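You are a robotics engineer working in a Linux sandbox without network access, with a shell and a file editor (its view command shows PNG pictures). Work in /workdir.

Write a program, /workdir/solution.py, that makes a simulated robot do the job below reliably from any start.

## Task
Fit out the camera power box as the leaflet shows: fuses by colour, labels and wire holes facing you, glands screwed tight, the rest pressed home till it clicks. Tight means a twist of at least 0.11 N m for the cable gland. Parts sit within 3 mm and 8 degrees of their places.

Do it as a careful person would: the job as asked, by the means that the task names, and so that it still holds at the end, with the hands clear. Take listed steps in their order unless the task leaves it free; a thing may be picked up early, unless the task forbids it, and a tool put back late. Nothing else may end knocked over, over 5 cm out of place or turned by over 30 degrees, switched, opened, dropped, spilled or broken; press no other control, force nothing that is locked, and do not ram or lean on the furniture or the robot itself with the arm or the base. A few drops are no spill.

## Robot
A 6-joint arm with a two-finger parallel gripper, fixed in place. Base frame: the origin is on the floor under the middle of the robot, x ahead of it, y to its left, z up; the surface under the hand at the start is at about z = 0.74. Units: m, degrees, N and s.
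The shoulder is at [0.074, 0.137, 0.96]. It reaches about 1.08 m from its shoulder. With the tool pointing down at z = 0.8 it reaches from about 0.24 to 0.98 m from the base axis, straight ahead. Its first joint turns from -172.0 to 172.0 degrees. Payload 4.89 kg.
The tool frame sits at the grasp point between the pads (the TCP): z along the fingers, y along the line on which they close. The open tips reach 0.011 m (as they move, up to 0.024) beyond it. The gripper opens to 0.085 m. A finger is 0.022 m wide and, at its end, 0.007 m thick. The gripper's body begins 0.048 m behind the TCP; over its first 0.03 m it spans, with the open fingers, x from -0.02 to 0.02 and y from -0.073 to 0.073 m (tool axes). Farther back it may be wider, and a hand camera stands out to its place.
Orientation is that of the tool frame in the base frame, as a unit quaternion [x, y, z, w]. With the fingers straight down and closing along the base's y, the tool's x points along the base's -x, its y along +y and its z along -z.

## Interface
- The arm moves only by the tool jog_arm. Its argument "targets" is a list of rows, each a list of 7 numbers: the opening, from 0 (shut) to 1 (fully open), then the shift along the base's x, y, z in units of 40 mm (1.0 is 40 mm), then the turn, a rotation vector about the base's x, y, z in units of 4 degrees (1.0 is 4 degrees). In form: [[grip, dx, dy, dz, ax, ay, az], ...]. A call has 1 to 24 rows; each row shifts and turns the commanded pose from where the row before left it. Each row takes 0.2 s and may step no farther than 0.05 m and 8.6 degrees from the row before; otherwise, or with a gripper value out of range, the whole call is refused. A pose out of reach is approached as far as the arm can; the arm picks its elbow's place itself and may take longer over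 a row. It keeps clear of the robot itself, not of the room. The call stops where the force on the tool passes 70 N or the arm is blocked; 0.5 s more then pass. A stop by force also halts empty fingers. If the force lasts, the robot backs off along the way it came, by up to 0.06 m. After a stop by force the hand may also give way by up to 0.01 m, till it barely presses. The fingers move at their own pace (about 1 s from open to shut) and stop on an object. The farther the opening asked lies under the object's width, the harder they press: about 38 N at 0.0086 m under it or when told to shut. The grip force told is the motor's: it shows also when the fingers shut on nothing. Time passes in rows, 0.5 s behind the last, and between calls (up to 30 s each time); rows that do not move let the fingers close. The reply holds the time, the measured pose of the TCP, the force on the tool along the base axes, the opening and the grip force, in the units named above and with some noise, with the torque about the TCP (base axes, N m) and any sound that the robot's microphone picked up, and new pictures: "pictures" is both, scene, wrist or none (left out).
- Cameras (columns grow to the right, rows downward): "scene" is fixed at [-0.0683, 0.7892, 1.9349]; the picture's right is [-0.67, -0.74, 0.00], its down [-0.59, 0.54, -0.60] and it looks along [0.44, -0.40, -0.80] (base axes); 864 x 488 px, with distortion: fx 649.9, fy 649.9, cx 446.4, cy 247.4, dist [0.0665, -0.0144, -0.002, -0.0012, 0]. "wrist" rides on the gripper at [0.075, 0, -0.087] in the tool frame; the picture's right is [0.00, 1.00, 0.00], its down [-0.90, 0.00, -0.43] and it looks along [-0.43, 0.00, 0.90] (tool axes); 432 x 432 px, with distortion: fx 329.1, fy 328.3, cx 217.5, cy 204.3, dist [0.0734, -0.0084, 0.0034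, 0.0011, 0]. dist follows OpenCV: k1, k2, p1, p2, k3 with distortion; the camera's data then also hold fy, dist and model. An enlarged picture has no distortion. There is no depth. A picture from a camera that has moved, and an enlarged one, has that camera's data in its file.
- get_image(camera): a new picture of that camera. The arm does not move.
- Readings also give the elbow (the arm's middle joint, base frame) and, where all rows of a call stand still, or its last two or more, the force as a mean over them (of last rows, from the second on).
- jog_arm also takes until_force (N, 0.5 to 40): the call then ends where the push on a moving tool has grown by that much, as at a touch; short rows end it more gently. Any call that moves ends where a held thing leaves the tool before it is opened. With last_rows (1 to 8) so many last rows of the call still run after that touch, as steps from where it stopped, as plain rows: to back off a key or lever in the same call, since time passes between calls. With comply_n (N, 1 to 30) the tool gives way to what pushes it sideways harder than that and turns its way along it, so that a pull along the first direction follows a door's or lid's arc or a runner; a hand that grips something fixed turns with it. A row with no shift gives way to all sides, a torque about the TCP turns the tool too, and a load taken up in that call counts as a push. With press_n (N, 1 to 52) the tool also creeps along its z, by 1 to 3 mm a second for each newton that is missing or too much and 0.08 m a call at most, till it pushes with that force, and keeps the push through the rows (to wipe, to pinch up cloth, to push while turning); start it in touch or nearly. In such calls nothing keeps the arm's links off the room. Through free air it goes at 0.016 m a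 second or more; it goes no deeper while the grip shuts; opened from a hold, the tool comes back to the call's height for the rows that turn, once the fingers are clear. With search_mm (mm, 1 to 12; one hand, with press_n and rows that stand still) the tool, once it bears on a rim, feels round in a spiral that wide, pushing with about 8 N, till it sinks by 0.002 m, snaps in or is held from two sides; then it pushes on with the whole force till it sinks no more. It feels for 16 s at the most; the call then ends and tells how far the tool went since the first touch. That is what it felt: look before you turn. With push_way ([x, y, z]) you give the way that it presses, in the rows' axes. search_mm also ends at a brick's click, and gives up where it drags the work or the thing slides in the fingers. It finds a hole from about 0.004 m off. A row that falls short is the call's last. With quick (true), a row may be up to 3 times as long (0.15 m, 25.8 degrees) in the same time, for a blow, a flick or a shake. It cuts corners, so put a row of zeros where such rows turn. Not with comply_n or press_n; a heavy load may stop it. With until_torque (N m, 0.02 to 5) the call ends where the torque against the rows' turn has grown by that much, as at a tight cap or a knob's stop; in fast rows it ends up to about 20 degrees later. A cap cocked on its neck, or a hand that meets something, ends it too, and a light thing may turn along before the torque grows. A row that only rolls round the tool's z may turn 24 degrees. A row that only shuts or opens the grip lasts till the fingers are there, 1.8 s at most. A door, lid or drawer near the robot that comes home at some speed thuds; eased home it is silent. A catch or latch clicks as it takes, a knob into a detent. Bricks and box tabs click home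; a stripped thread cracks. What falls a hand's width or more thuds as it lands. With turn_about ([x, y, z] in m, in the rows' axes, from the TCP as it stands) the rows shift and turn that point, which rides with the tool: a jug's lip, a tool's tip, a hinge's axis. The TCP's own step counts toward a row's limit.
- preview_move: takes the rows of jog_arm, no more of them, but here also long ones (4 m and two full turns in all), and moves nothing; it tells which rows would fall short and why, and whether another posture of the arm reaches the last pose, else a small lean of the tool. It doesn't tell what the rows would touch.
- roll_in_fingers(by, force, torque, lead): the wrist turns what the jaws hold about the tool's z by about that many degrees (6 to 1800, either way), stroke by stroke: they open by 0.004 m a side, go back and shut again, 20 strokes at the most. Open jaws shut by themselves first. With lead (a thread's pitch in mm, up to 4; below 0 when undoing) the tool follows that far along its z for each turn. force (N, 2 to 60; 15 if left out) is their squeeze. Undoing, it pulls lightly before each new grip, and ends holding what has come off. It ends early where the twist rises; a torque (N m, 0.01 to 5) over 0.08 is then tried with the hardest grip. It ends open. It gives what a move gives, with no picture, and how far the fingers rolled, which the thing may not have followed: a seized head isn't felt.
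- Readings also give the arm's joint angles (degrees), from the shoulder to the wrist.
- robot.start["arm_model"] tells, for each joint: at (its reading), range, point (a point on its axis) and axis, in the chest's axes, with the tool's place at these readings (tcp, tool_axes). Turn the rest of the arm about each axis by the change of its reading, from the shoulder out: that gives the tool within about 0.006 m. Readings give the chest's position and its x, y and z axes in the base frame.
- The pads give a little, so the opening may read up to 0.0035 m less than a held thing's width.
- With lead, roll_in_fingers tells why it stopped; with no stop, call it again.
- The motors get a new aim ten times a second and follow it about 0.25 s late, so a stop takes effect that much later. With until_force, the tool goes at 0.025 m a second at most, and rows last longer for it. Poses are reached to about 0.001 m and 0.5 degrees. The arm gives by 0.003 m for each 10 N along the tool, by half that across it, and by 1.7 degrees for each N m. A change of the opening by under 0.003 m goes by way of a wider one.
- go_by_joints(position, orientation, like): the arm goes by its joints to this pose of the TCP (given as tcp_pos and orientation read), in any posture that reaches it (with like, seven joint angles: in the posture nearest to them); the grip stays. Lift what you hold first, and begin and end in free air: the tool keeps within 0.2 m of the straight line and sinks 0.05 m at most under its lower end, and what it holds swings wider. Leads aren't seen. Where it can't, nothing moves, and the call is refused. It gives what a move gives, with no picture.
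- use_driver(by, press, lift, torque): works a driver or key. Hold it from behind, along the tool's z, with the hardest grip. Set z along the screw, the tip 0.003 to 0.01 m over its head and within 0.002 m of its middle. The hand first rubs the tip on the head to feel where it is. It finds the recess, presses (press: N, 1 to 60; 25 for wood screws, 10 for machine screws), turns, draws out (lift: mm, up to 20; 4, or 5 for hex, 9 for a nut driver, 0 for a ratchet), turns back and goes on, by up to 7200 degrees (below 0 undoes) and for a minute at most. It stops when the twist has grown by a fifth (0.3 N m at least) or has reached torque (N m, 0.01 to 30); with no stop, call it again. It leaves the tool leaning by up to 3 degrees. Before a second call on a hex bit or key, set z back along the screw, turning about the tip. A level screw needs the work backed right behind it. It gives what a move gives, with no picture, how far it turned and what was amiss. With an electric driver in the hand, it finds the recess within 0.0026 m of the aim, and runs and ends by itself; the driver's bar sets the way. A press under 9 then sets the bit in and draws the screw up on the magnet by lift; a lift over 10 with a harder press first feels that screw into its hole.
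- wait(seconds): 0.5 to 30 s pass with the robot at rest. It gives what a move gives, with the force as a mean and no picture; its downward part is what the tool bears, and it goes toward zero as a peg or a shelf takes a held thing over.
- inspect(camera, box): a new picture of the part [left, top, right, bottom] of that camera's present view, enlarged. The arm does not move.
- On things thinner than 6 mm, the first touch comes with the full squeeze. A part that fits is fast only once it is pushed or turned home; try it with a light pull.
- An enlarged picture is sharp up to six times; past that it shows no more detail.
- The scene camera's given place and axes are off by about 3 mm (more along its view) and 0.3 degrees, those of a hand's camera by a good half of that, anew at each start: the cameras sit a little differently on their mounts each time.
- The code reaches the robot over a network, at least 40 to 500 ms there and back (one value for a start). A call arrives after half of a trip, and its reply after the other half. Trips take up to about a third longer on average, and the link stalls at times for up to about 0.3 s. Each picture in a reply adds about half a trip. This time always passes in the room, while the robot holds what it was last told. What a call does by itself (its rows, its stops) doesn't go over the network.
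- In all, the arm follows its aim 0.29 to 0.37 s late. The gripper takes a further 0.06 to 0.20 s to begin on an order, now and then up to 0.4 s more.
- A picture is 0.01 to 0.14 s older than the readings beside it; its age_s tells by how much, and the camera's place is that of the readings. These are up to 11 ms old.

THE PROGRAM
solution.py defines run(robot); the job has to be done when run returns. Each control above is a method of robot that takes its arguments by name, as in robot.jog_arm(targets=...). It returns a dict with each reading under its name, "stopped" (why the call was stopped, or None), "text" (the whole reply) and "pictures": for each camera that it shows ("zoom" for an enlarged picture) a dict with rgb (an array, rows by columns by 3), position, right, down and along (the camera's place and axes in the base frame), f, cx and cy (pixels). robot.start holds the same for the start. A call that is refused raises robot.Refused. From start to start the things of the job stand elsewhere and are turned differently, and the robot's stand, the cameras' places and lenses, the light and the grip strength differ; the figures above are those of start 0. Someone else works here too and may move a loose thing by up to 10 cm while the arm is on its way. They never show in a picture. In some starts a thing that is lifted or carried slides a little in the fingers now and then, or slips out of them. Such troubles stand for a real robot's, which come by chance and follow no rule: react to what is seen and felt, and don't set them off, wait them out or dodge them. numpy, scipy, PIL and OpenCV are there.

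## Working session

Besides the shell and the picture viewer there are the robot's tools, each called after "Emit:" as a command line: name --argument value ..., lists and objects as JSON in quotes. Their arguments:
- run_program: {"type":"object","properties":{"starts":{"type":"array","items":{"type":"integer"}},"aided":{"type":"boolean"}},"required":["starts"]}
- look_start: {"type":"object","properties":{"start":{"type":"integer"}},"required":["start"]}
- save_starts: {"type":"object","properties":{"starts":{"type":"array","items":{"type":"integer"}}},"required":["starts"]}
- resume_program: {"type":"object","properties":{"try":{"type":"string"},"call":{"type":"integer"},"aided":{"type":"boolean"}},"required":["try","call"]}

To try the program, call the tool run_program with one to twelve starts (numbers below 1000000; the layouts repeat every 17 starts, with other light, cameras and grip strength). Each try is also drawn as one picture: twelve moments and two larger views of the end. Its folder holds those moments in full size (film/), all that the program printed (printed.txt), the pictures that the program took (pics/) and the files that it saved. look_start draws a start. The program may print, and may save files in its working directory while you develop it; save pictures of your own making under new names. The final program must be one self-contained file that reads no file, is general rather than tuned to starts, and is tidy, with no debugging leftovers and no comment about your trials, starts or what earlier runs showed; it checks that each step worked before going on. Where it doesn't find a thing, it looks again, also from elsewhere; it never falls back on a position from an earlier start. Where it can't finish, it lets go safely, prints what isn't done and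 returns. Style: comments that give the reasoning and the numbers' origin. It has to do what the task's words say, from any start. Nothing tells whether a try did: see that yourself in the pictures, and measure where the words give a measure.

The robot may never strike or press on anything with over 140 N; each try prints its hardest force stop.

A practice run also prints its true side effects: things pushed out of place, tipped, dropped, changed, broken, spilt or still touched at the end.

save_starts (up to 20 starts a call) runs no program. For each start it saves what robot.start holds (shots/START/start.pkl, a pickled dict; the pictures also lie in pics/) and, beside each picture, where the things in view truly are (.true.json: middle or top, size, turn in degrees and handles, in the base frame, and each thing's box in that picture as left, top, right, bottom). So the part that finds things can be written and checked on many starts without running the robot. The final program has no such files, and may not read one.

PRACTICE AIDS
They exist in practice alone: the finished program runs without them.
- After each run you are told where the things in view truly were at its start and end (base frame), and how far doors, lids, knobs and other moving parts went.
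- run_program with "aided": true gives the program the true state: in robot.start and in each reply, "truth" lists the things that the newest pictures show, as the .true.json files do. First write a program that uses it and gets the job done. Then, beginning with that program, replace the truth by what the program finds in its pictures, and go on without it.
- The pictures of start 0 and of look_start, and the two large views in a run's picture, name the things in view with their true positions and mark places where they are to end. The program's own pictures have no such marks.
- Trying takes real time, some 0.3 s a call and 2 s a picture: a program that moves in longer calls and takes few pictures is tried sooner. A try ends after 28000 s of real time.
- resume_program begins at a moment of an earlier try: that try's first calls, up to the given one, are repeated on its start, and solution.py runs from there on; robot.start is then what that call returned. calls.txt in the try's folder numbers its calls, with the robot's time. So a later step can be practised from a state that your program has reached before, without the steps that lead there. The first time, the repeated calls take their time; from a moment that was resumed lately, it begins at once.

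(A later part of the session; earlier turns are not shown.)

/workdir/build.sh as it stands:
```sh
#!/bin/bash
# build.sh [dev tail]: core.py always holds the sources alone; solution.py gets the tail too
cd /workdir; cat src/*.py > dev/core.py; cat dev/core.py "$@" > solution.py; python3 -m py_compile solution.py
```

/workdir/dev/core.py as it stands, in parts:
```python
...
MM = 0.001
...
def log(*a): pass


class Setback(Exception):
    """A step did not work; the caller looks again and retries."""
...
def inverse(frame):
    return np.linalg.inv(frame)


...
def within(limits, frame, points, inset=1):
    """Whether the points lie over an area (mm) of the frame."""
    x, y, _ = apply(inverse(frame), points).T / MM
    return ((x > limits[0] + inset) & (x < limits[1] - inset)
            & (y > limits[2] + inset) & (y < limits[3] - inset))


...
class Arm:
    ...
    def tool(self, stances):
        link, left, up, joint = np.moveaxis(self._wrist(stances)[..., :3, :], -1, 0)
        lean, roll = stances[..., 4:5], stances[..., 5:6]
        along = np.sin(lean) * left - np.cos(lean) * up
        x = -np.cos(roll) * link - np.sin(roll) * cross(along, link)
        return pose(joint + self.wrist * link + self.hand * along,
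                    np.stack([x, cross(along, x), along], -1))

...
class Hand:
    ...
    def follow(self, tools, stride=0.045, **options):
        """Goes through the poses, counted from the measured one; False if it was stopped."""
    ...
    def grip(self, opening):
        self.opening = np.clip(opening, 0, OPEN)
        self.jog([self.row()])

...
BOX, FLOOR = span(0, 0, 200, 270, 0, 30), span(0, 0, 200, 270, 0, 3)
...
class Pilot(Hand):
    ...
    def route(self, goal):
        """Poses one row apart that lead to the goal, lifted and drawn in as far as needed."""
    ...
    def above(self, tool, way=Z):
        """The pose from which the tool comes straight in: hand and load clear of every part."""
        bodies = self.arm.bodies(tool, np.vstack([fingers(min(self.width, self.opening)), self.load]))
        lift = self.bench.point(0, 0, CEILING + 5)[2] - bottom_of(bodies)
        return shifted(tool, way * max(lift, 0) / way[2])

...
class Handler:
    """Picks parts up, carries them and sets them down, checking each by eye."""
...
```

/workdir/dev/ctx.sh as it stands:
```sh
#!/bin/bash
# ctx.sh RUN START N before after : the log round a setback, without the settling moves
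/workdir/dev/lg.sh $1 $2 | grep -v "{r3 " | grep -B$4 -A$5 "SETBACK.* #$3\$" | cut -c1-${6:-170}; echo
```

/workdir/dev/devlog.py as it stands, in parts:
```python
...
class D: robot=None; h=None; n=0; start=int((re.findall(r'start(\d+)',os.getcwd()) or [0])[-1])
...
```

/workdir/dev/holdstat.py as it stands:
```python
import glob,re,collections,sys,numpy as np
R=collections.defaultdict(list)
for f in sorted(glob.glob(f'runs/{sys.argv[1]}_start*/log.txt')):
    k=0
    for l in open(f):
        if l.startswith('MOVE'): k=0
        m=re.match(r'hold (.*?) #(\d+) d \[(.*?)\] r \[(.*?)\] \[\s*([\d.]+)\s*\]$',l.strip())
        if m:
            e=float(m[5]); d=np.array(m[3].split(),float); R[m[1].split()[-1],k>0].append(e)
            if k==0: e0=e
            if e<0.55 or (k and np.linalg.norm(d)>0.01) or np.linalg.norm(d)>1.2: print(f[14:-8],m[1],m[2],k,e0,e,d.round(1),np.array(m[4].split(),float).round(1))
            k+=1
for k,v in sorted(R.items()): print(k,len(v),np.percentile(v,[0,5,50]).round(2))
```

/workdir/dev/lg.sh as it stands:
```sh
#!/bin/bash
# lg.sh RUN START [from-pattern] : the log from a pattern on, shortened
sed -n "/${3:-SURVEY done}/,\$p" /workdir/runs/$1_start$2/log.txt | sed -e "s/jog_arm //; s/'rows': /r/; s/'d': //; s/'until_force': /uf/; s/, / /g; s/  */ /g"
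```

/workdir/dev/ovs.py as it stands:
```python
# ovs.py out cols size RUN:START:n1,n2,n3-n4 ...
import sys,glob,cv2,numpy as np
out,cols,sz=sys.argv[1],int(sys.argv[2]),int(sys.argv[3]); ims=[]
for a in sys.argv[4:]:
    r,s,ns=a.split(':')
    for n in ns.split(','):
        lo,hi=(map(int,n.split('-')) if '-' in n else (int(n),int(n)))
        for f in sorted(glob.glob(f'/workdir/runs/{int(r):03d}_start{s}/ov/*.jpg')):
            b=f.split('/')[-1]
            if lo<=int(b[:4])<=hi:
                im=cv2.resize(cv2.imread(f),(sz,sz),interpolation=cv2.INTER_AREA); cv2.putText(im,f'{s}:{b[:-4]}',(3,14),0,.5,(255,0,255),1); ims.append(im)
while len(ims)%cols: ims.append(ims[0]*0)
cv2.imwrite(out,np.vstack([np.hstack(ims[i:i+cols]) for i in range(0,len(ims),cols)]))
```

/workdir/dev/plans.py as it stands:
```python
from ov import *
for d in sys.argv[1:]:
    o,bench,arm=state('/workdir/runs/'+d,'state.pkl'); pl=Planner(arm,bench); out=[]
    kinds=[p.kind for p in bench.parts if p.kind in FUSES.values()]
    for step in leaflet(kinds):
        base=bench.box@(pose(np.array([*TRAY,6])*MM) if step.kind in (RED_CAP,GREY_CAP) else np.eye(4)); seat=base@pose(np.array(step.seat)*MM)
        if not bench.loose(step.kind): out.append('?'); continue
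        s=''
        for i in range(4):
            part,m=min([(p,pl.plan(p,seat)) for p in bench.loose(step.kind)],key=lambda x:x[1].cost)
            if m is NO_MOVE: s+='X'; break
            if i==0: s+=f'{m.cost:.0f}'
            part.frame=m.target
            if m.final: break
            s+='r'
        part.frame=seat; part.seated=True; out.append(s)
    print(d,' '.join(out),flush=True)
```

View /workdir/runs/011_start23/film.png

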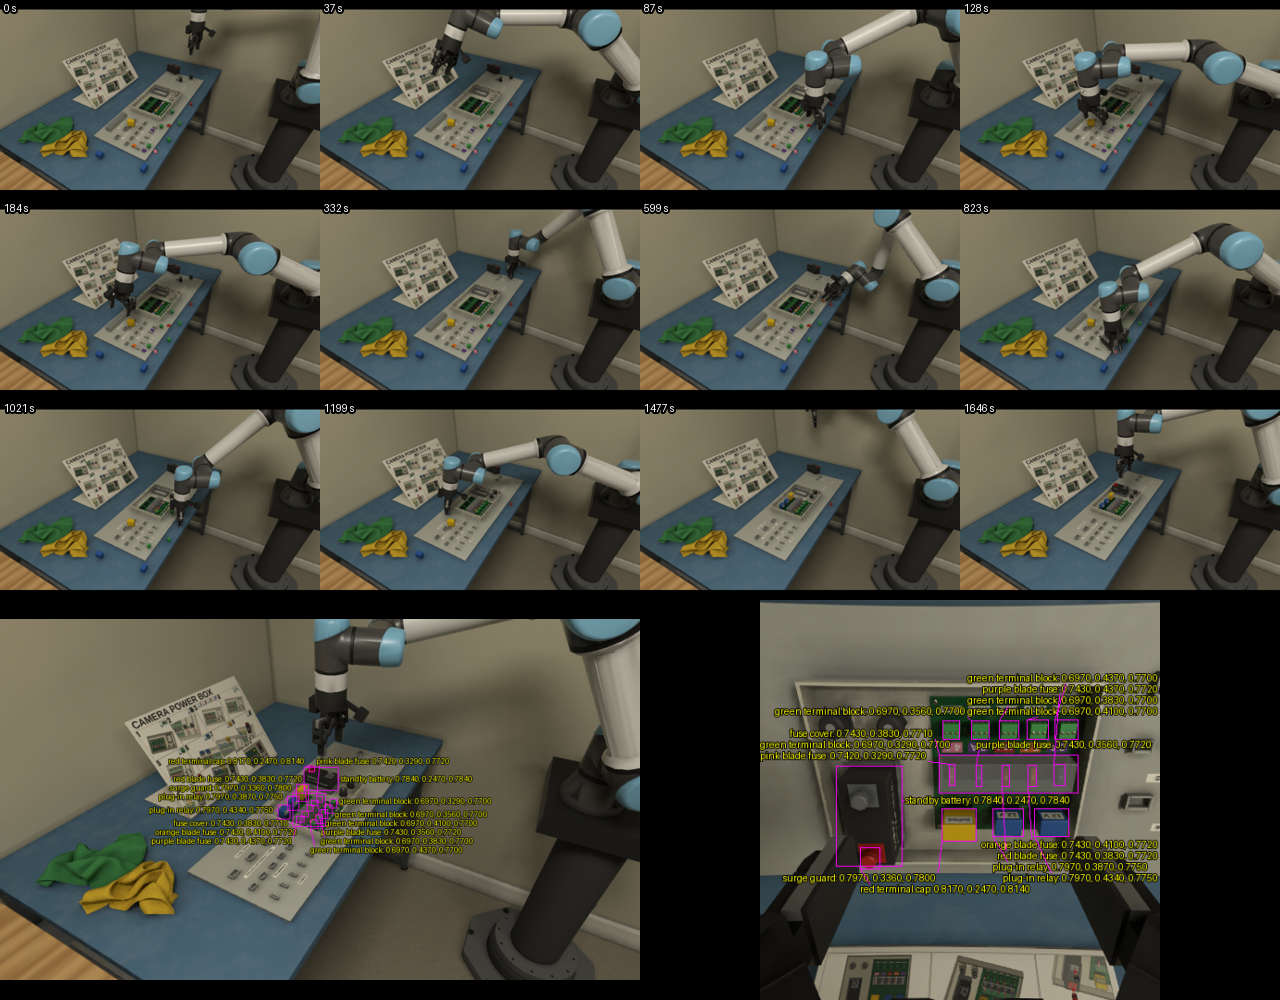

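```bash
cd /workdir; grep -oh "heard: [^']*" runs/011_start*/log.txt | sed 's/[0-9.]\+/N/g' | sort | uniq -c | sort -rn | head; dev/ctx.sh 011 18 289 8 5 150; dev/ctx.sh 011 22 365 12 7 150; dev/ctx.sh 011 26 311 12 0 150;  dev/ctx.sh 011 24 251 7 0 150; python3 dev/ovs.py v/a.png 4 300 011:18:280-289 011:22:358-365 011:26:303-311 011:24:244-250
```

```text
    192 heard: snap
      2 heard: thud
 #280 t=604.9 {r9 [-22.5 239.6 -108.4]} p=[571.8 490.5 851.7] F=[-0.23 0.64 -0.1] w=23.9 g=0.0 
recheck orange fuse #281 d [0.35 0.13 0.06] r [-0.14 0.04 -0.1 ] [0.91 0.96]
 #282 t=609.5 {uf5.0 r17 [1.0 1.4 -70.7]} p=[574.4 492.9 781.4] F=[0.15 0.07 -0.13] w=23.9 g=0.0 
recheck orange fuse #285 d [ 0.01 -0.12 -0.25] r [-0.04 -0.1 -0.1 ] [0.86 0.95]
 #286 t=614.3 {uf5.0 r4 [0.0 0.3 -7.0]} p=[572.9 491.7 773.4] F=[-0.01 0.15 -0.13] w=23.9 g=0.0 
recheck orange fuse #287 d [ 0.08 -0.04 -0.16] r [-0.16 0.07 0.1 ] [0.84 0.94]
 #288 t=616.8 {r1 [0.0 0.0 0.0]} p=[572.6 492.1 774.0] F=[-0.09 0.29 1.67] w=13.7 g=18.7 
hold orange fuse #289 d [0. 0. 0.] r [0. 0. 0.] [0.38]
SETBACK the orange fuse has shifted too far in the fingers #289
 #290 t=620.2 {r9 [0.0 -0.0 78.4]} p=[572.5 491.3 851.8] F=[-0.29 0.01 0.06] w=13.7 g=17.5 
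 #291 t=622.5 {r7 [-56.0 -175.3 0.5]} p=[517.0 317.3 852.0] F=[-0.62 -0.75 0.21] w=13.7 g=17.7 
 #292 t=626.1 {uf3 r14 [0.0 0.0 -58.7]} p=[517.0 316.9 793.4] F=[0.34 0.39 -0.03] w=13.7 g=17.5 
 #293 t=631.2 {uf2 r24 [0.0 0.3 -24.0]} p=[516.0 316.5 774.1] F=[0.3 -0.6 1.0] w=13.7 g=16.9 stopped in row 22: the force on the tool changed by as mu
 #294 t=633.2 {r1 [0.0 0.0 0.0]} p=[516.0 316.5 774.0] F=[0.12 0.06 0.01] w=18.4 g=0.4 

MOVE purple fuse False 30.9 0.0 0.0 [ 3. 22.47 9.4 ] #344
 #345 t=730.6 {r11 [-123.9 307.9 -109.2]} p=[470.6 491.2 849.5] F=[-0.26 0.56 -0.23] w=23.2 g=0.0 
recheck purple fuse #346 d [-0.48 -0.24 -0.01] r [ 0.19 0.13 -0.61] [0.9 0.99]
 #347 t=735.3 {uf5.0 r18 [-0.8 -0.1 -77.1]} p=[468.4 491.7 775.4] F=[0.35 -0.14 0.08] w=23.2 g=0.1 
recheck purple fuse #353 d [-0. -0.01 0.2 ] r [ 0.47 0.38 -0.08] [0.87 0.99]
 #354 t=744.4 {uf5.0 r4 [-0.3 -0.4 -7.9]} p=[470.1 490.1 764.3] F=[0.36 0.24 0.27] w=23.4 g=0.3 
recheck purple fuse #360 d [-0.06 -0.02 0.11] r [0.44 0.25 0.02] [0.8 0.99]
 #361 t=753.8 {r1 [0.0 0.0 0.0]} p=[470.1 490.1 766.3] F=[-0.21 0.0 1.46] w=13.7 g=18.9 
hold purple fuse #362 d [0. 0. 0.] r [0. 0. 0.] [0.47]
 #363 t=757.2 {r9 [0.5 0.7 88.3]} p=[471.5 490.4 853.9] F=[-0.04 0.09 0.25] w=13.7 g=19.0 
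 #364 t=760.0 {r10 [90.2 60.1 0.4]} p=[559.8 552.0 853.4] F=[0.09 0.19 -0.05] w=13.7 g=19.1 
hold purple fuse #365 d [0. 0. 0.] r [0. 0. 0.] [0.28]
SETBACK the purple fuse has shifted too far in the fingers #365
 #366 t=764.2 {r13 [-38.7 -260.7 1.2]} p=[521.6 289.5 853.5] F=[-0.15 -0.44 -0.13] w=13.7 g=19.0 
 #367 t=767.9 {uf3 r14 [0.0 0.0 -58.9]} p=[522.6 290.9 794.3] F=[0.15 -0.06 -0.39] w=13.7 g=18.8 
 #368 t=773.2 {uf2 r24 [-0.9 -1.2 -23.7]} p=[522.1 288.6 774.3] F=[-0.4 0.0 0.4] w=13.7 g=19.4 stopped in row 23: the force on the tool changed by as 
 #369 t=774.5 {r1 [0.0 0.0 0.0]} p=[522.1 288.6 774.3] F=[-0.02 -0.08 -0.27] w=18.3 g=0.1 
 #370 t=777.3 {r9 [-0.7 1.2 78.0]} p=[521.0 289.2 852.7] F=[-0.01 0.01 0.34] w=18.3 g=0.1 
 #371 t=779.4 {r6 [71.2 -115.9 104.8]} p=[591.7 171.9 958.1] F=[0.03 -0.27 0.3] w=85.2 g=0.0 
box 0.3 [ 0.26 -0. 0. ] -0.0

MOVE red fuse False 30.8 0.0 0.0 [ 0. 22.47 9.4 ] #293
 #294 t=636.8 {r14 [-84.6 184.2 -109.2]} p=[609.1 427.8 852.1] F=[0.08 0.1 0.34] w=23.5 g=0.1 
recheck red fuse #295 d [-0.01 -0.15 0.01] r [-0.04 0.19 -0.26] [0.85 0.62]
 #296 t=641.3 {uf5.0 r17 [0.8 0.6 -71.6]} p=[610.4 428.1 780.2] F=[0.01 0.25 0.26] w=23.5 g=0.0 
recheck red fuse #302 d [-0.07 -0.21 0.11] r [0.1 0.38 0.09] [0.77 0.47]
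 #303 t=650.3 {uf5.0 r4 [0.4 0.5 -8.2]} p=[609.5 429.5 773.1] F=[0.05 -0.27 0.07] w=23.5 g=0.0 
recheck red fuse #306 d [-0.04 -0.06 0.06] r [-0.01 0.54 0.15] [0.66 0.55]
 #307 t=654.8 {r1 [0.0 0.0 0.0]} p=[610.2 428.7 774.3] F=[-0.13 -0.33 1.3] w=13.2 g=18.6 
hold red fuse #308 d [0. 0. 0.] r [0. 0. 0.] [0.54]
 #309 t=658.2 {r9 [0.3 0.0 79.4]} p=[610.7 429.3 853.0] F=[-0.28 -0.05 0.28] w=13.2 g=17.8 
 #310 t=662.9 {r19 [14.2 -393.5 0.9]} p=[625.0 35.0 854.4] F=[-0.09 -0.37 0.15] w=13.2 g=18.0 
hold red fuse #311 d [0. 0. 0.] r [0. 0. 0.] [0.26]
SETBACK the red fuse has shifted too far in the fingers #311

PROUD purple fuse -0.9 True snap
MOVE orange fuse False 29.7 0.0 0.0 [ -0. -22.46 6.65] #241
 #242 t=487.6 {r9 [-3.4 262.7 -104.9]} p=[593.7 615.5 851.8] F=[-0.01 0.7 -0.07] w=24.3 g=0.1 
recheck orange fuse #243 d [-0.13 -0.1 0. ] r [-0.02 -0.3 -0.06] [0.8 0.96]
 #244 t=491.9 {uf5.0 r17 [-1.1 3.7 -71.0]} p=[591.4 619.0 782.0] F=[-0.01 -0.23 -0.06] w=24.3 g=0.1 
recheck orange fuse #250 d [ 0.05 0.07 -0.24] r [ 0.04 -0.23 0.12] [0.83 0.9 ]
 #251 t=499.6 {uf5.0 r4 [-0.6 -0.9 -6.9]} p=[592.9 619.9 779.7] F=[-0.5 -1.0 0.2] w=24.3 g=0.1 stopped in row 3: the force on the tool changed by as m
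SETBACK the fingers met something on their way to the orange fuse #251
```

View /workdir/v/a.png

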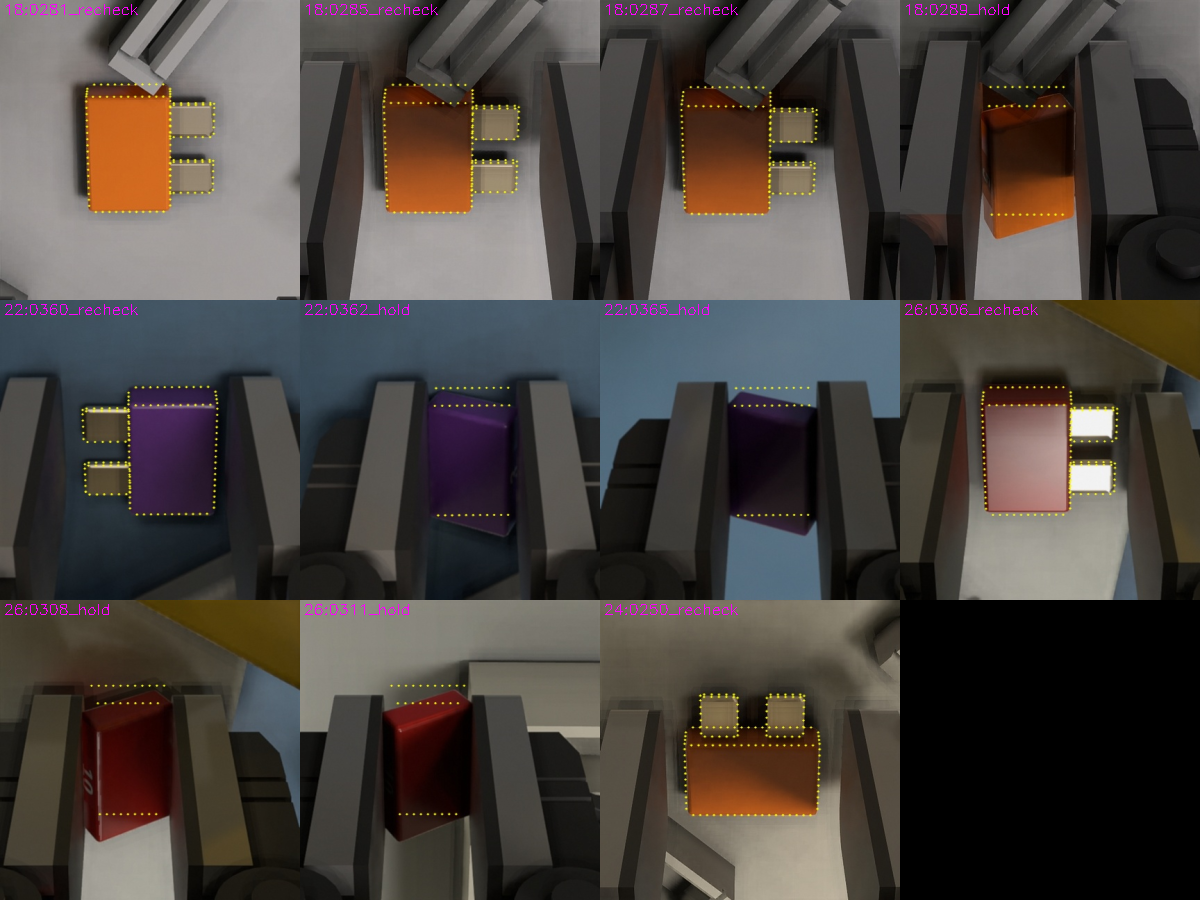

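```bash
cd /workdir; cat > dev/slips.py <<'E'
import glob,re,sys
for f in sorted(glob.glob(f'runs/{sys.argv[1]}_start*/log.txt')):
    L=open(f).read().split('\n'); on=False
    for i,l in enumerate(L):
        if l.startswith('MOVE'):
            if on: print('   ->',re.sub(r'\[.*\]','',l)); on=False
            last=l
        if l.startswith('SETBACK') and ('held thing left' in L[i-1] or 'slipped' in l):
            on=True; print(f[5:-8],l.split()[-1],re.match(r'MOVE (.*? (True|False))',last)[1],end='')
        if on and l.startswith('measure'): print(' |',re.sub(r' +',' ',re.sub(r'(\d\d)\.\d+',r'\1',l[8:])),end='')
E
python3 dev/slips.py '0[01][189]'
```

```text
008_start1 #491 pink fuse False | pink fuse 2 0.76 0.06 [-123 226 12] 105 | pink fuse 4 0.81 0.11 [-121 231 2.84] 91   -> MOVE orange fuse False #502
008_start1 #1135 red cap True | red cap 2 0.93 0.13 [ 64 -346 8.09] 0   -> MOVE red cap True 4.5 0.0 0.0  #1142
008_start2 #722 terminal block False | terminal block 2 0.92 0.05 [ 11 338 7.7 ] 90   -> MOVE terminal block False 21.4 0.0 0.0  #739
008_start2 #980 red cap True | red cap 2 0.88 0.04 [ 12 -309 7.49] 94   -> MOVE red cap False 22.9 0.0 0.0  #997
009_start10 #143 gland True | gland 2 0.85 0.17 [ -42 -256 13] 98   -> MOVE gland True 3.9 0.0 0.0  #160
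009_start14 #484 terminal block True | terminal block 2 0.94 0.2 [ -8.86 373 12] 0   -> MOVE terminal block True 3.6 0.0 0.0  #491
009_start14 #557 terminal block True | terminal block 2 0.93 0.16 [-121 80 11] 0   -> MOVE terminal block True 3.8 0.0 0.0  #564
009_start14 #641 relay True | relay 2 0.86 0.11 [ 89 342 16] 1   -> MOVE relay True 2.6 0.0 0.0  #648
009_start7 #828 battery True | battery 2 0.9 0.09 [ -83 -249 29] 1   -> MOVE battery True 2.7 0.0 0.0  #845
011_start18 #416 purple fuse False | pink fuse 2 0.79 0.03 [-94 248 4.33] 87 | pink fuse 4 0.84 0.1 [-93 247 2.72] 90 | purple fuse 2 0.89 0.14 [-205 418 -4.89] 91   -> MOVE purple fuse False 27.1 0.0 0.0  #441
011_start20 #317 red fuse False | red fuse 2 0.9 0.11 [-86 362 2.08] 90   -> MOVE red fuse False 27.2 0.0 0.0  #334
011_start25 #592 relay True | relay 2 0.84 0.07 [ 69 154 13] 92   -> MOVE relay False 8.3 30.0 30.0  #599
011_start26 #651 relay True | relay 2 0.84 0.17 [-67 312 9.83] 91   -> MOVE relay True 3.7 0.0 0.0  #668
011_start26 #769 surge guard True | surge guard 2 0.93 0.17 [-122 182 21] 0   -> MOVE surge guard True 2.6 0.0 0.0  #786
011_start26 #859 red cap True | red cap 2 0.95 0.14 [ 85 -194 7.83] 0   -> MOVE red cap True 4.5 0.0 0.0  #876
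011_start27 #566 terminal block True | terminal block 2 0.74 0.01 [-73. 69 46] 100 | terminal block 4 0.65 0.0 [-72 62 44] 84 | terminal block 6 0.65 0.01 [-59 71 27] 87 | terminal block 2 0.92 0.13 [-106 149 12] 0   -> MOVE terminal block True 3.9 0.0 0.0  #592
011_start27 #806 battery False | battery 2 0.92 0.08 [ -59 -215 30] 0   -> MOVE battery True 2.0 0.0 0.0  #813
```

```bash
cd /workdir; cat > dev/drop.py <<'E'

# dev: lets parts fall late in the carry, to try the recovery
_bring=Handler.bring; _rng=np.random.default_rng(D.start); _drops=[]
def bring(self,part,frame,*heights,**k):
    p=self.pilot
    if len(heights)>1 and p.holding and len(_drops)<3 and _rng.random()<0.13 and np.linalg.norm(p.tool[:2,3]-frame[:2,3])>0.08:
        _drops.append(1); tools=p.route(p.above(frame@inverse(self.held)))
        over=[i for i,t in enumerate(tools) if within(BOX,self.bench.box,(t@self.held)[:3,3])]
        p.follow(tools[:_rng.choice(over)+1]); o=p.opening; p.grip(p.width+12*MM); p.grip(o)
        log('the held thing left the tool (dev)'); raise Setback('the arm stopped on its way')
    _bring(self,part,frame,*heights,**k)
Handler.bring=bring
E
./build.sh dev/devlog.py dev/drop.py
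```

```text
(no output)
```

Emit:
run_program --starts '[28,29,30,31,32,33,34,35]'

```text
start 28: the program ran to its end; ended at 1968 s after 944 calls; force stops 0; side effects: none; picture: runs/012_start28/film.png
truly, at the start (base frame, m): standby battery middle [0.869, -0.158, 0.775], turned 22.0 degrees; purple blade fuse middle [0.547, 0.493, 0.751], turned -57.0 degrees; green terminal block middle [0.652, 0.42, 0.759], turned 136.0 degrees; orange blade fuse middle [0.621, 0.555, 0.751], turned -102.0 degrees; green terminal block middle [0.711, 0.531, 0.755], turned 29.0 degrees; red blade fuse middle [0.556, 0.437, 0.751], turned 164.0 degrees; green terminal block middle [0.617, 0.605, 0.759], turned 53.0 degrees; purple blade fuse middle [0.556, 0.557, 0.751], turned -87.0 degrees; green terminal block middle [0.556, 0.33, 0.759], turned -124.0 degrees; pink blade fuse middle [0.51, 0.461, 0.743], turned 32.0 degrees; green terminal block middle [0.65, 0.505, 0.759], turned 99.0 degrees; plug-in relay middle [0.526, 0.423, 0.756], turned 95.0 degrees; plug-in relay middle [0.707, 0.425, 0.764], turned 154.0 degrees; surge guard middle [0.651, 0.664, 0.761], turned -119.0 degrees; fuse cover middle [0.8, 0.49, 0.762], turned -90.0 degrees; cable gland middle [0.675, -0.043, 0.763], turned 50.0 degrees
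truly, at the end (base frame, m): standby battery middle [0.87, -0.158, 0.775], turned 21.0 degrees; purple blade fuse middle [0.692, 0.336, 0.773], turned 90.0 degrees; green terminal block middle [0.646, 0.254, 0.77], turned -89.0 degrees; orange blade fuse middle [0.692, 0.309, 0.772], turned -90.0 degrees; green terminal block middle [0.646, 0.227, 0.77], turned -90.0 degrees; red blade fuse middle [0.693, 0.282, 0.772], turned 90.0 degrees; green terminal block middle [0.646, 0.308, 0.77], turned -90.0 degrees; purple blade fuse middle [0.693, 0.255, 0.773], turned 90.0 degrees; green terminal block middle [0.646, 0.335, 0.77], turned -90.0 degrees; pink blade fuse middle [0.692, 0.228, 0.773], turned 90.0 degrees; green terminal block middle [0.646, 0.281, 0.77], turned -90.0 degrees; plug-in relay middle [0.746, 0.287, 0.776], turned -89.0 degrees; plug-in relay middle [0.746, 0.332, 0.775], turned -90.0 degrees; surge guard middle [0.722, 0.245, 0.777], turned 177.0 degrees; fuse cover middle [0.692, 0.282, 0.771], turned -90.0 degrees; cable gland middle [0.64, 0.172, 0.779], turned 112.0 degrees
Not fitted: surge guard, battery, red cap, grey cap

start 29: the program ran to its end; ended at 943 s after 491 calls; force stops 0; side effects: none; picture: runs/012_start29/film.png
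truly, at the start (base frame, m): standby battery middle [0.501, 0.096, 0.778], turned 11.0 degrees; purple blade fuse middle [0.468, 0.439, 0.743], turned 176.0 degrees; green terminal block middle [0.509, 0.448, 0.759], turned 156.0 degrees; orange blade fuse middle [0.463, 0.635, 0.743], turned 138.0 degrees; green terminal block middle [0.47, 0.595, 0.751], turned -73.0 degrees; red blade fuse middle [0.572, 0.448, 0.751], turned -29.0 degrees; green terminal block middle [0.689, 0.681, 0.751], turned 115.0 degrees; purple blade fuse middle [0.54, 0.649, 0.751], turned 78.0 degrees; green terminal block middle [0.645, 0.63, 0.759], turned -17.0 degrees; pink blade fuse middle [0.51, 0.593, 0.751], turned -177.0 degrees; green terminal block middle [0.53, 0.337, 0.759], turned 176.0 degrees; plug-in relay middle [0.647, 0.558, 0.758], turned 96.0 degrees; plug-in relay middle [0.647, 0.481, 0.758], turned 108.0 degrees; surge guard middle [0.652, 0.746, 0.761], turned -12.0 degrees; fuse cover middle [0.764, 0.62, 0.762], turned -170.0 degrees; red terminal cap middle [0.618, 0.06, 0.755], turned -41.0 degrees
truly, at the end (base frame, m): standby battery middle [0.501, 0.096, 0.778], turned 11.0 degrees; purple blade fuse middle [0.612, 0.395, 0.766], turned 93.0 degrees; green terminal block middle [0.509, 0.448, 0.759], turned 155.0 degrees; orange blade fuse middle [0.643, 0.36, 0.773], turned 90.0 degrees; green terminal block middle [0.47, 0.595, 0.751], turned -73.0 degrees; green terminal block middle [0.689, 0.681, 0.751], turned 115.0 degrees; purple blade fuse middle [0.643, 0.387, 0.772], turned 90.0 degrees; green terminal block middle [0.645, 0.63, 0.759], turned -17.0 degrees; pink blade fuse middle [0.51, 0.593, 0.751], turned -177.0 degrees; green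 terminal block middle [0.53, 0.337, 0.759], turned 176.0 degrees; plug-in relay middle [0.647, 0.558, 0.758], turned 96.0 degrees; plug-in relay middle [0.647, 0.481, 0.758], turned 108.0 degrees; surge guard middle [0.652, 0.746, 0.761], turned -12.0 degrees; fuse cover middle [0.764, 0.62, 0.762], turned -170.0 degrees; red terminal cap middle [0.618, 0.06, 0.755], turned -41.0 degrees; cable gland middle [0.591, 0.224, 0.779], turned -174.0 degrees
Not fitted: purple fuse, pink fuse, fuse cover, terminal block, terminal block, terminal block, terminal block, terminal block, relay, relay, surge guard, battery, red cap, grey cap

start 30: the program ran to its end; ended at 1905 s after 914 calls; force stops 0; side effects: none; picture: runs/012_start30/film.png
truly, at the start (base frame, m): standby battery middle [0.631, -0.115, 0.778], turned -7.0 degrees; purple blade fuse middle [0.566, 0.39, 0.743], turned -104.0 degrees; green terminal block middle [0.611, 0.601, 0.751], turned 70.0 degrees; orange blade fuse middle [0.659, 0.546, 0.751], turned 100.0 degrees; green terminal block middle [0.618, 0.529, 0.759], turned 121.0 degrees; red blade fuse middle [0.685, 0.385, 0.751], turned 110.0 degrees; green terminal block middle [0.625, 0.241, 0.759], turned -149.0 degrees; purple blade fuse middle [0.566, 0.473, 0.743], turned -162.0 degrees; green terminal block middle [0.886, 0.548, 0.759], turned 87.0 degrees; pink blade fuse middle [0.623, 0.466, 0.751], turned 12.0 degrees; green terminal block middle [0.753, 0.349, 0.759], turned 88.0 degrees; plug-in relay middle [0.778, 0.622, 0.756], turned -171.0 degrees; plug-in relay middle [0.941, 0.152, 0.756], turned -155.0 degrees; surge guard middle [0.694, 0.652, 0.761], turned -70.0 degrees; fuse cover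 middle [0.85, 0.44, 0.762], turned -90.0 degrees; red terminal cap middle [0.612, 0.11, 0.755], turned -60.0 degrees
truly, at the end (base frame, m): standby battery middle [0.784, 0.098, 0.784], turned -90.0 degrees; purple blade fuse middle [0.742, 0.206, 0.773], turned -90.0 degrees; green terminal block middle [0.696, 0.26, 0.77], turned -90.0 degrees; orange blade fuse middle [0.743, 0.26, 0.772], turned 90.0 degrees; green terminal block middle [0.696, 0.206, 0.77], turned -90.0 degrees; red blade fuse middle [0.742, 0.233, 0.773], turned 90.0 degrees; green terminal block middle [0.696, 0.287, 0.77], turned -91.0 degrees; purple blade fuse middle [0.742, 0.287, 0.772], turned 90.0 degrees; green terminal block middle [0.696, 0.179, 0.77], turned -90.0 degrees; pink blade fuse middle [0.741, 0.179, 0.773], turned 90.0 degrees; green terminal block middle [0.696, 0.233, 0.77], turned -91.0 degrees; plug-in relay middle [0.796, 0.237, 0.775], turned -90.0 degrees; plug-in relay middle [0.796, 0.284, 0.775], turned -90.0 degrees; surge guard middle [0.796, 0.186, 0.78], turned -90.0 degrees; fuse cover middle [0.742, 0.233, 0.771], turned -90.0 degrees; red terminal cap middle [0.817, 0.098, 0.814], turned -78.0 degrees
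The box is fitted out.

start 31: the program ran to its end; ended at 632 s after 314 calls; force stops 0; side effects: none; picture: runs/012_start31/film.png
truly, at the start (base frame, m): standby battery middle [0.409, 0.201, 0.77], turned -4.0 degrees; purple blade fuse middle [0.51, 0.511, 0.759], turned -90.0 degrees; green terminal block middle [0.503, 0.693, 0.751], turned -110.0 degrees; orange blade fuse middle [0.409, 0.683, 0.743], turned -178.0 degrees; green terminal block middle [0.598, 0.652, 0.759], turned 172.0 degrees; red blade fuse middle [0.477, 0.411, 0.751], turned -100.0 degrees; green terminal block middle [0.588, 0.745, 0.751], turned 44.0 degrees; purple blade fuse middle [0.482, 0.623, 0.751], turned -127.0 degrees; green terminal block middle [0.573, 0.693, 0.751], turned -36.0 degrees; pink blade fuse middle [0.54, 0.555, 0.751], turned 45.0 degrees; green terminal block middle [0.483, 0.359, 0.759], turned -159.0 degrees; plug-in relay middle [0.693, 0.618, 0.764], turned -127.0 degrees; plug-in relay middle [0.415, 0.296, 0.756], turned -68.0 degrees; surge guard middle [0.552, 0.478, 0.763], turned -63.0 degrees; fuse cover middle [0.451, 0.518, 0.762], turned 100.0 degrees; red terminal cap middle [0.556, 0.022, 0.755], turned 92.0 degrees
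truly, at the end (base frame, m): standby battery middle [0.409, 0.201, 0.77], turned -4.0 degrees; purple blade fuse middle [0.51, 0.511, 0.759], turned -90.0 degrees; green terminal block middle [0.503, 0.693, 0.751], turned -110.0 degrees; orange blade fuse middle [0.409, 0.683, 0.743], turned -178.0 degrees; green terminal block middle [0.598, 0.652, 0.759], turned 172.0 degrees; red blade fuse middle [0.477, 0.411, 0.751], turned -100.0 degrees; green terminal block middle [0.588, 0.745, 0.751], turned 44.0 degrees; purple blade fuse middle [0.482, 0.623, 0.751], turned -127.0 degrees; green terminal block middle [0.573, 0.693, 0.751], turned -36.0 degrees; pink blade fuse middle [0.54, 0.555, 0.751], turned 45.0 degrees; green terminal block middle [0.483, 0.359, 0.759], turned -159.0 degrees; plug-in relay middle [0.693, 0.618, 0.764], turned -127.0 degrees; plug-in relay middle [0.415, 0.296, 0.756], turned -68.0 degrees; surge guard middle [0.552, 0.478, 0.763], turned -63.0 degrees; fuse cover middle [0.451, 0.518, 0.762], turned 100.0 degrees; red terminal cap middle [0.556, 0.022, 0.755], turned 92.0 degrees
Not fitted: gland, purple fuse, orange fuse, red fuse, purple fuse, pink fuse, fuse cover, terminal block, terminal block, terminal block, terminal block, terminal block, relay, relay, surge guard, battery, red cap, grey cap

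start 32: the program ran to its end; ended at 1526 s after 907 calls; force stops 0; side effects: none; picture: runs/012_start32/film.png
truly, at the start (base frame, m): standby battery middle [0.512, -0.08, 0.774], turned -67.0 degrees; purple blade fuse middle [0.643, 0.638, 0.751], turned -166.0 degrees; green terminal block middle [0.596, 0.581, 0.759], turned -106.0 degrees; orange blade fuse middle [0.689, 0.7, 0.751], turned -42.0 degrees; green terminal block middle [0.804, 0.375, 0.751], turned 178.0 degrees; red blade fuse middle [0.635, 0.496, 0.751], turned -98.0 degrees; green terminal block middle [0.526, 0.62, 0.759], turned -157.0 degrees; purple blade fuse middle [0.664, 0.77, 0.743], turned -37.0 degrees; green terminal block middle [0.708, 0.789, 0.751], turned 168.0 degrees; pink blade fuse middle [0.59, 0.622, 0.751], turned 146.0 degrees; green terminal block middle [0.563, 0.494, 0.759], turned -89.0 degrees; plug-in relay middle [0.516, 0.759, 0.756], turned -34.0 degrees; plug-in relay middle [0.469, 0.739, 0.756], turned 110.0 degrees; surge guard middle [0.476, 0.638, 0.762], turned -33.0 degrees; fuse cover middle [0.79, 0.67, 0.762], turned 176.0 degrees; red terminal cap middle [0.618, -0.024, 0.755], turned 18.0 degrees
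truly, at the end (base frame, m): standby battery middle [0.684, 0.247, 0.784], turned -90.0 degrees; purple blade fuse middle [0.644, 0.437, 0.773], turned 90.0 degrees; green terminal block middle [0.597, 0.383, 0.77], turned -90.0 degrees; orange blade fuse middle [0.644, 0.41, 0.772], turned 90.0 degrees; green terminal block middle [0.597, 0.437, 0.77], turned -91.0 degrees; red blade fuse middle [0.644, 0.383, 0.772], turned 90.0 degrees; green terminal block middle [0.597, 0.41, 0.77], turned -90.0 degrees; purple blade fuse middle [0.644, 0.356, 0.772], turned 90.0 degrees; green terminal block middle [0.597, 0.329, 0.77], turned -90.0 degrees; pink blade fuse middle [0.644, 0.329, 0.772], turned 90.0 degrees; green terminal block middle [0.597, 0.356, 0.77], turned -90.0 degrees; plug-in relay middle [0.697, 0.434, 0.775], turned -90.0 degrees; plug-in relay middle [0.697, 0.388, 0.775], turned -89.0 degrees; surge guard middle [0.697, 0.336, 0.78], turned -90.0 degrees; fuse cover middle [0.643, 0.383, 0.771], turned -90.0 degrees; red terminal cap middle [0.717, 0.247, 0.814], turned 65.0 degrees
The box is fitted out.

start 33: the program ran to its end; ended at 1625 s after 799 calls; force stops 0; side effects: none; picture: runs/012_start33/film.png
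truly, at the start (base frame, m): standby battery middle [0.614, -0.14, 0.778], turned 176.0 degrees; purple blade fuse middle [0.565, 0.484, 0.751], turned 39.0 degrees; green terminal block middle [0.647, 0.696, 0.751], turned 132.0 degrees; orange blade fuse middle [0.64, 0.601, 0.751], turned -13.0 degrees; green terminal block middle [0.564, 0.391, 0.759], turned -20.0 degrees; red blade fuse middle [0.57, 0.436, 0.751], turned -26.0 degrees; green terminal block middle [0.828, 0.256, 0.759], turned 49.0 degrees; purple blade fuse middle [0.561, 0.532, 0.751], turned -62.0 degrees; green terminal block middle [0.519, 0.425, 0.751], turned -78.0 degrees; pink blade fuse middle [0.625, 0.548, 0.751], turned 53.0 degrees; green terminal block middle [0.564, 0.683, 0.751], turned 140.0 degrees; plug-in relay middle [0.572, 0.607, 0.764], turned -38.0 degrees; plug-in relay middle [0.88, 0.22, 0.756], turned -61.0 degrees; surge guard middle [0.736, 0.631, 0.761], turned 169.0 degrees; fuse cover middle [0.8, 0.49, 0.762], turned -90.0 degrees; red terminal cap middle [0.763, -0.22, 0.747], turned 46.0 degrees
truly, at the end (base frame, m): standby battery middle [0.614, -0.14, 0.778], turned 176.0 degrees; purple blade fuse middle [0.692, 0.256, 0.773], turned 90.0 degrees; green terminal block middle [0.72, 0.336, 0.764], turned 16.0 degrees; orange blade fuse middle [0.692, 0.31, 0.772], turned 90.0 degrees; green terminal block middle [0.627, 0.339, 0.764], turned 90.0 degrees; red blade fuse middle [0.692, 0.283, 0.773], turned 90.0 degrees; green terminal block middle [0.646, 0.283, 0.77], turned -90.0 degrees; purple blade fuse middle [0.692, 0.337, 0.772], turned 90.0 degrees; green terminal block middle [0.646, 0.337, 0.77], turned -90.0 degrees; pink blade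 fuse middle [0.692, 0.229, 0.772], turned 90.0 degrees; green terminal block middle [0.646, 0.31, 0.77], turned -91.0 degrees; plug-in relay middle [0.572, 0.607, 0.764], turned -38.0 degrees; surge guard middle [0.736, 0.631, 0.761], turned 169.0 degrees; fuse cover middle [0.692, 0.283, 0.771], turned -90.0 degrees; red terminal cap middle [0.763, -0.22, 0.747], turned 46.0 degrees; cable gland middle [0.64, 0.124, 0.779], turned 5.0 degrees
Not fitted: terminal block, terminal block, relay, relay, surge guard, battery, red cap, grey cap

start 34: the program ran to its end; ended at 584 s after 288 calls; force stops 0; side effects: none; picture: runs/012_start34/film.png
truly, at the start (base frame, m): standby battery middle [0.463, -0.197, 0.778], turned 5.0 degrees; purple blade fuse middle [0.445, 0.32, 0.751], turned 6.0 degrees; green terminal block middle [0.776, 0.525, 0.748], turned -2.0 degrees; orange blade fuse middle [0.605, 0.478, 0.751], turned -126.0 degrees; green terminal block middle [0.414, 0.38, 0.751], turned 165.0 degrees; red blade fuse middle [0.459, 0.388, 0.751], turned -30.0 degrees; green terminal block middle [0.478, 0.499, 0.759], turned -100.0 degrees; purple blade fuse middle [0.588, 0.437, 0.751], turned -76.0 degrees; green terminal block middle [0.473, 0.348, 0.759], turned -12.0 degrees; pink blade fuse middle [0.475, 0.455, 0.751], turned -151.0 degrees; green terminal block middle [0.409, 0.503, 0.751], turned -86.0 degrees; plug-in relay middle [0.606, 0.385, 0.764], turned -6.0 degrees; plug-in relay middle [0.504, 0.643, 0.756], turned -31.0 degrees; surge guard middle [0.655, 0.619, 0.761], turned -74.0 degrees; fuse cover middle [0.7, 0.44, 0.762], turned -90.0 degrees; red terminal cap middle [0.584, -0.027, 0.755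], turned 35.0 degrees
truly, at the end (base frame, m): standby battery middle [0.463, -0.197, 0.778], turned 5.0 degrees; purple blade fuse middle [0.445, 0.32, 0.751], turned 6.0 degrees; green terminal block middle [0.776, 0.525, 0.748], turned -2.0 degrees; orange blade fuse middle [0.605, 0.478, 0.751], turned -126.0 degrees; green terminal block middle [0.414, 0.38, 0.751], turned 165.0 degrees; red blade fuse middle [0.459, 0.388, 0.751], turned -30.0 degrees; green terminal block middle [0.478, 0.499, 0.759], turned -100.0 degrees; purple blade fuse middle [0.588, 0.437, 0.751], turned 177.0 degrees; green terminal block middle [0.473, 0.348, 0.759], turned -12.0 degrees; pink blade fuse middle [0.475, 0.455, 0.751], turned -150.0 degrees; green terminal block middle [0.409, 0.503, 0.751], turned -86.0 degrees; plug-in relay middle [0.606, 0.385, 0.764], turned -6.0 degrees; plug-in relay middle [0.504, 0.643, 0.756], turned -31.0 degrees; surge guard middle [0.655, 0.619, 0.761], turned -74.0 degrees; fuse cover middle [0.7, 0.44, 0.762], turned -90.0 degrees; red terminal cap middle [0.584, -0.027, 0.755], turned 35.0 degrees
Not fitted: gland, purple fuse, orange fuse, red fuse, purple fuse, pink fuse, fuse cover, terminal block, terminal block, terminal block, terminal block, terminal block, relay, relay, surge guard, battery, red cap, grey cap

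start 35: the program ran to its end; ended at 911 s after 417 calls; force stops 0; side effects: none; picture: runs/012_start35/film.png
truly, at the start (base frame, m): standby battery middle [0.501, -0.058, 0.778], turned -108.0 degrees; purple blade fuse middle [0.502, 0.472, 0.751], turned -32.0 degrees; green terminal block middle [0.602, 0.405, 0.759], turned -30.0 degrees; orange blade fuse middle [0.58, 0.497, 0.751], turned -47.0 degrees; green terminal block middle [0.592, 0.436, 0.759], turned 95.0 degrees; red blade fuse middle [0.532, 0.372, 0.751], turned -127.0 degrees; green terminal block middle [0.51, 0.199, 0.759], turned 79.0 degrees; purple blade fuse middle [0.47, 0.55, 0.743], turned -86.0 degrees; green terminal block middle [0.461, 0.228, 0.751], turned 145.0 degrees; pink blade fuse middle [0.553, 0.424, 0.758], turned 21.0 degrees; green terminal block middle [0.864, 0.173, 0.751], turned -113.0 degrees; plug-in relay middle [0.454, 0.391, 0.754], turned 55.0 degrees; plug-in relay middle [0.657, 0.389, 0.764], turned -172.0 degrees; surge guard middle [0.598, 0.592, 0.761], turned 21.0 degrees; fuse cover middle [0.75, 0.44, 0.762], turned -90.0 degrees; red terminal cap middle [0.717, -0.167, 0.755], turned 179.0 degrees
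truly, at the end (base frame, m): purple blade fuse middle [0.642, 0.287, 0.772], turned 90.0 degrees; green terminal block middle [0.602, 0.405, 0.759], turned -30.0 degrees; orange blade fuse middle [0.642, 0.26, 0.773], turned 90.0 degrees; green terminal block middle [0.592, 0.436, 0.759], turned 95.0 degrees; red blade fuse middle [0.577, 0.3, 0.76], turned -27.0 degrees; purple blade fuse middle [0.47, 0.55, 0.743], turned -86.0 degrees; green terminal block middle [0.461, 0.228, 0.751], turned 145.0 degrees; pink blade fuse middle [0.562, 0.426, 0.751], turned 23.0 degrees; green terminal block middle [0.864, 0.173, 0.751], turned -113.0 degrees; plug-in relay middle [0.454, 0.391, 0.754], turned 55.0 degrees; plug-in relay middle [0.657, 0.389, 0.764], turned -172.0 degrees; surge guard middle [0.598, 0.592, 0.761], turned 21.0 degrees; fuse cover middle [0.75, 0.44, 0.762], turned -90.0 degrees; red terminal cap middle [0.717, -0.167, 0.755], turned 179.0 degrees; cable gland middle [0.59, 0.124, 0.779], turned 77.0 degrees; power box case middle [0.654, 0.18, 0.763], turned -90.0 degrees
Not fitted: red fuse, purple fuse, pink fuse, fuse cover, terminal block, terminal block, terminal block, terminal block, terminal block, relay, relay, surge guard, battery, red cap, grey cap
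```

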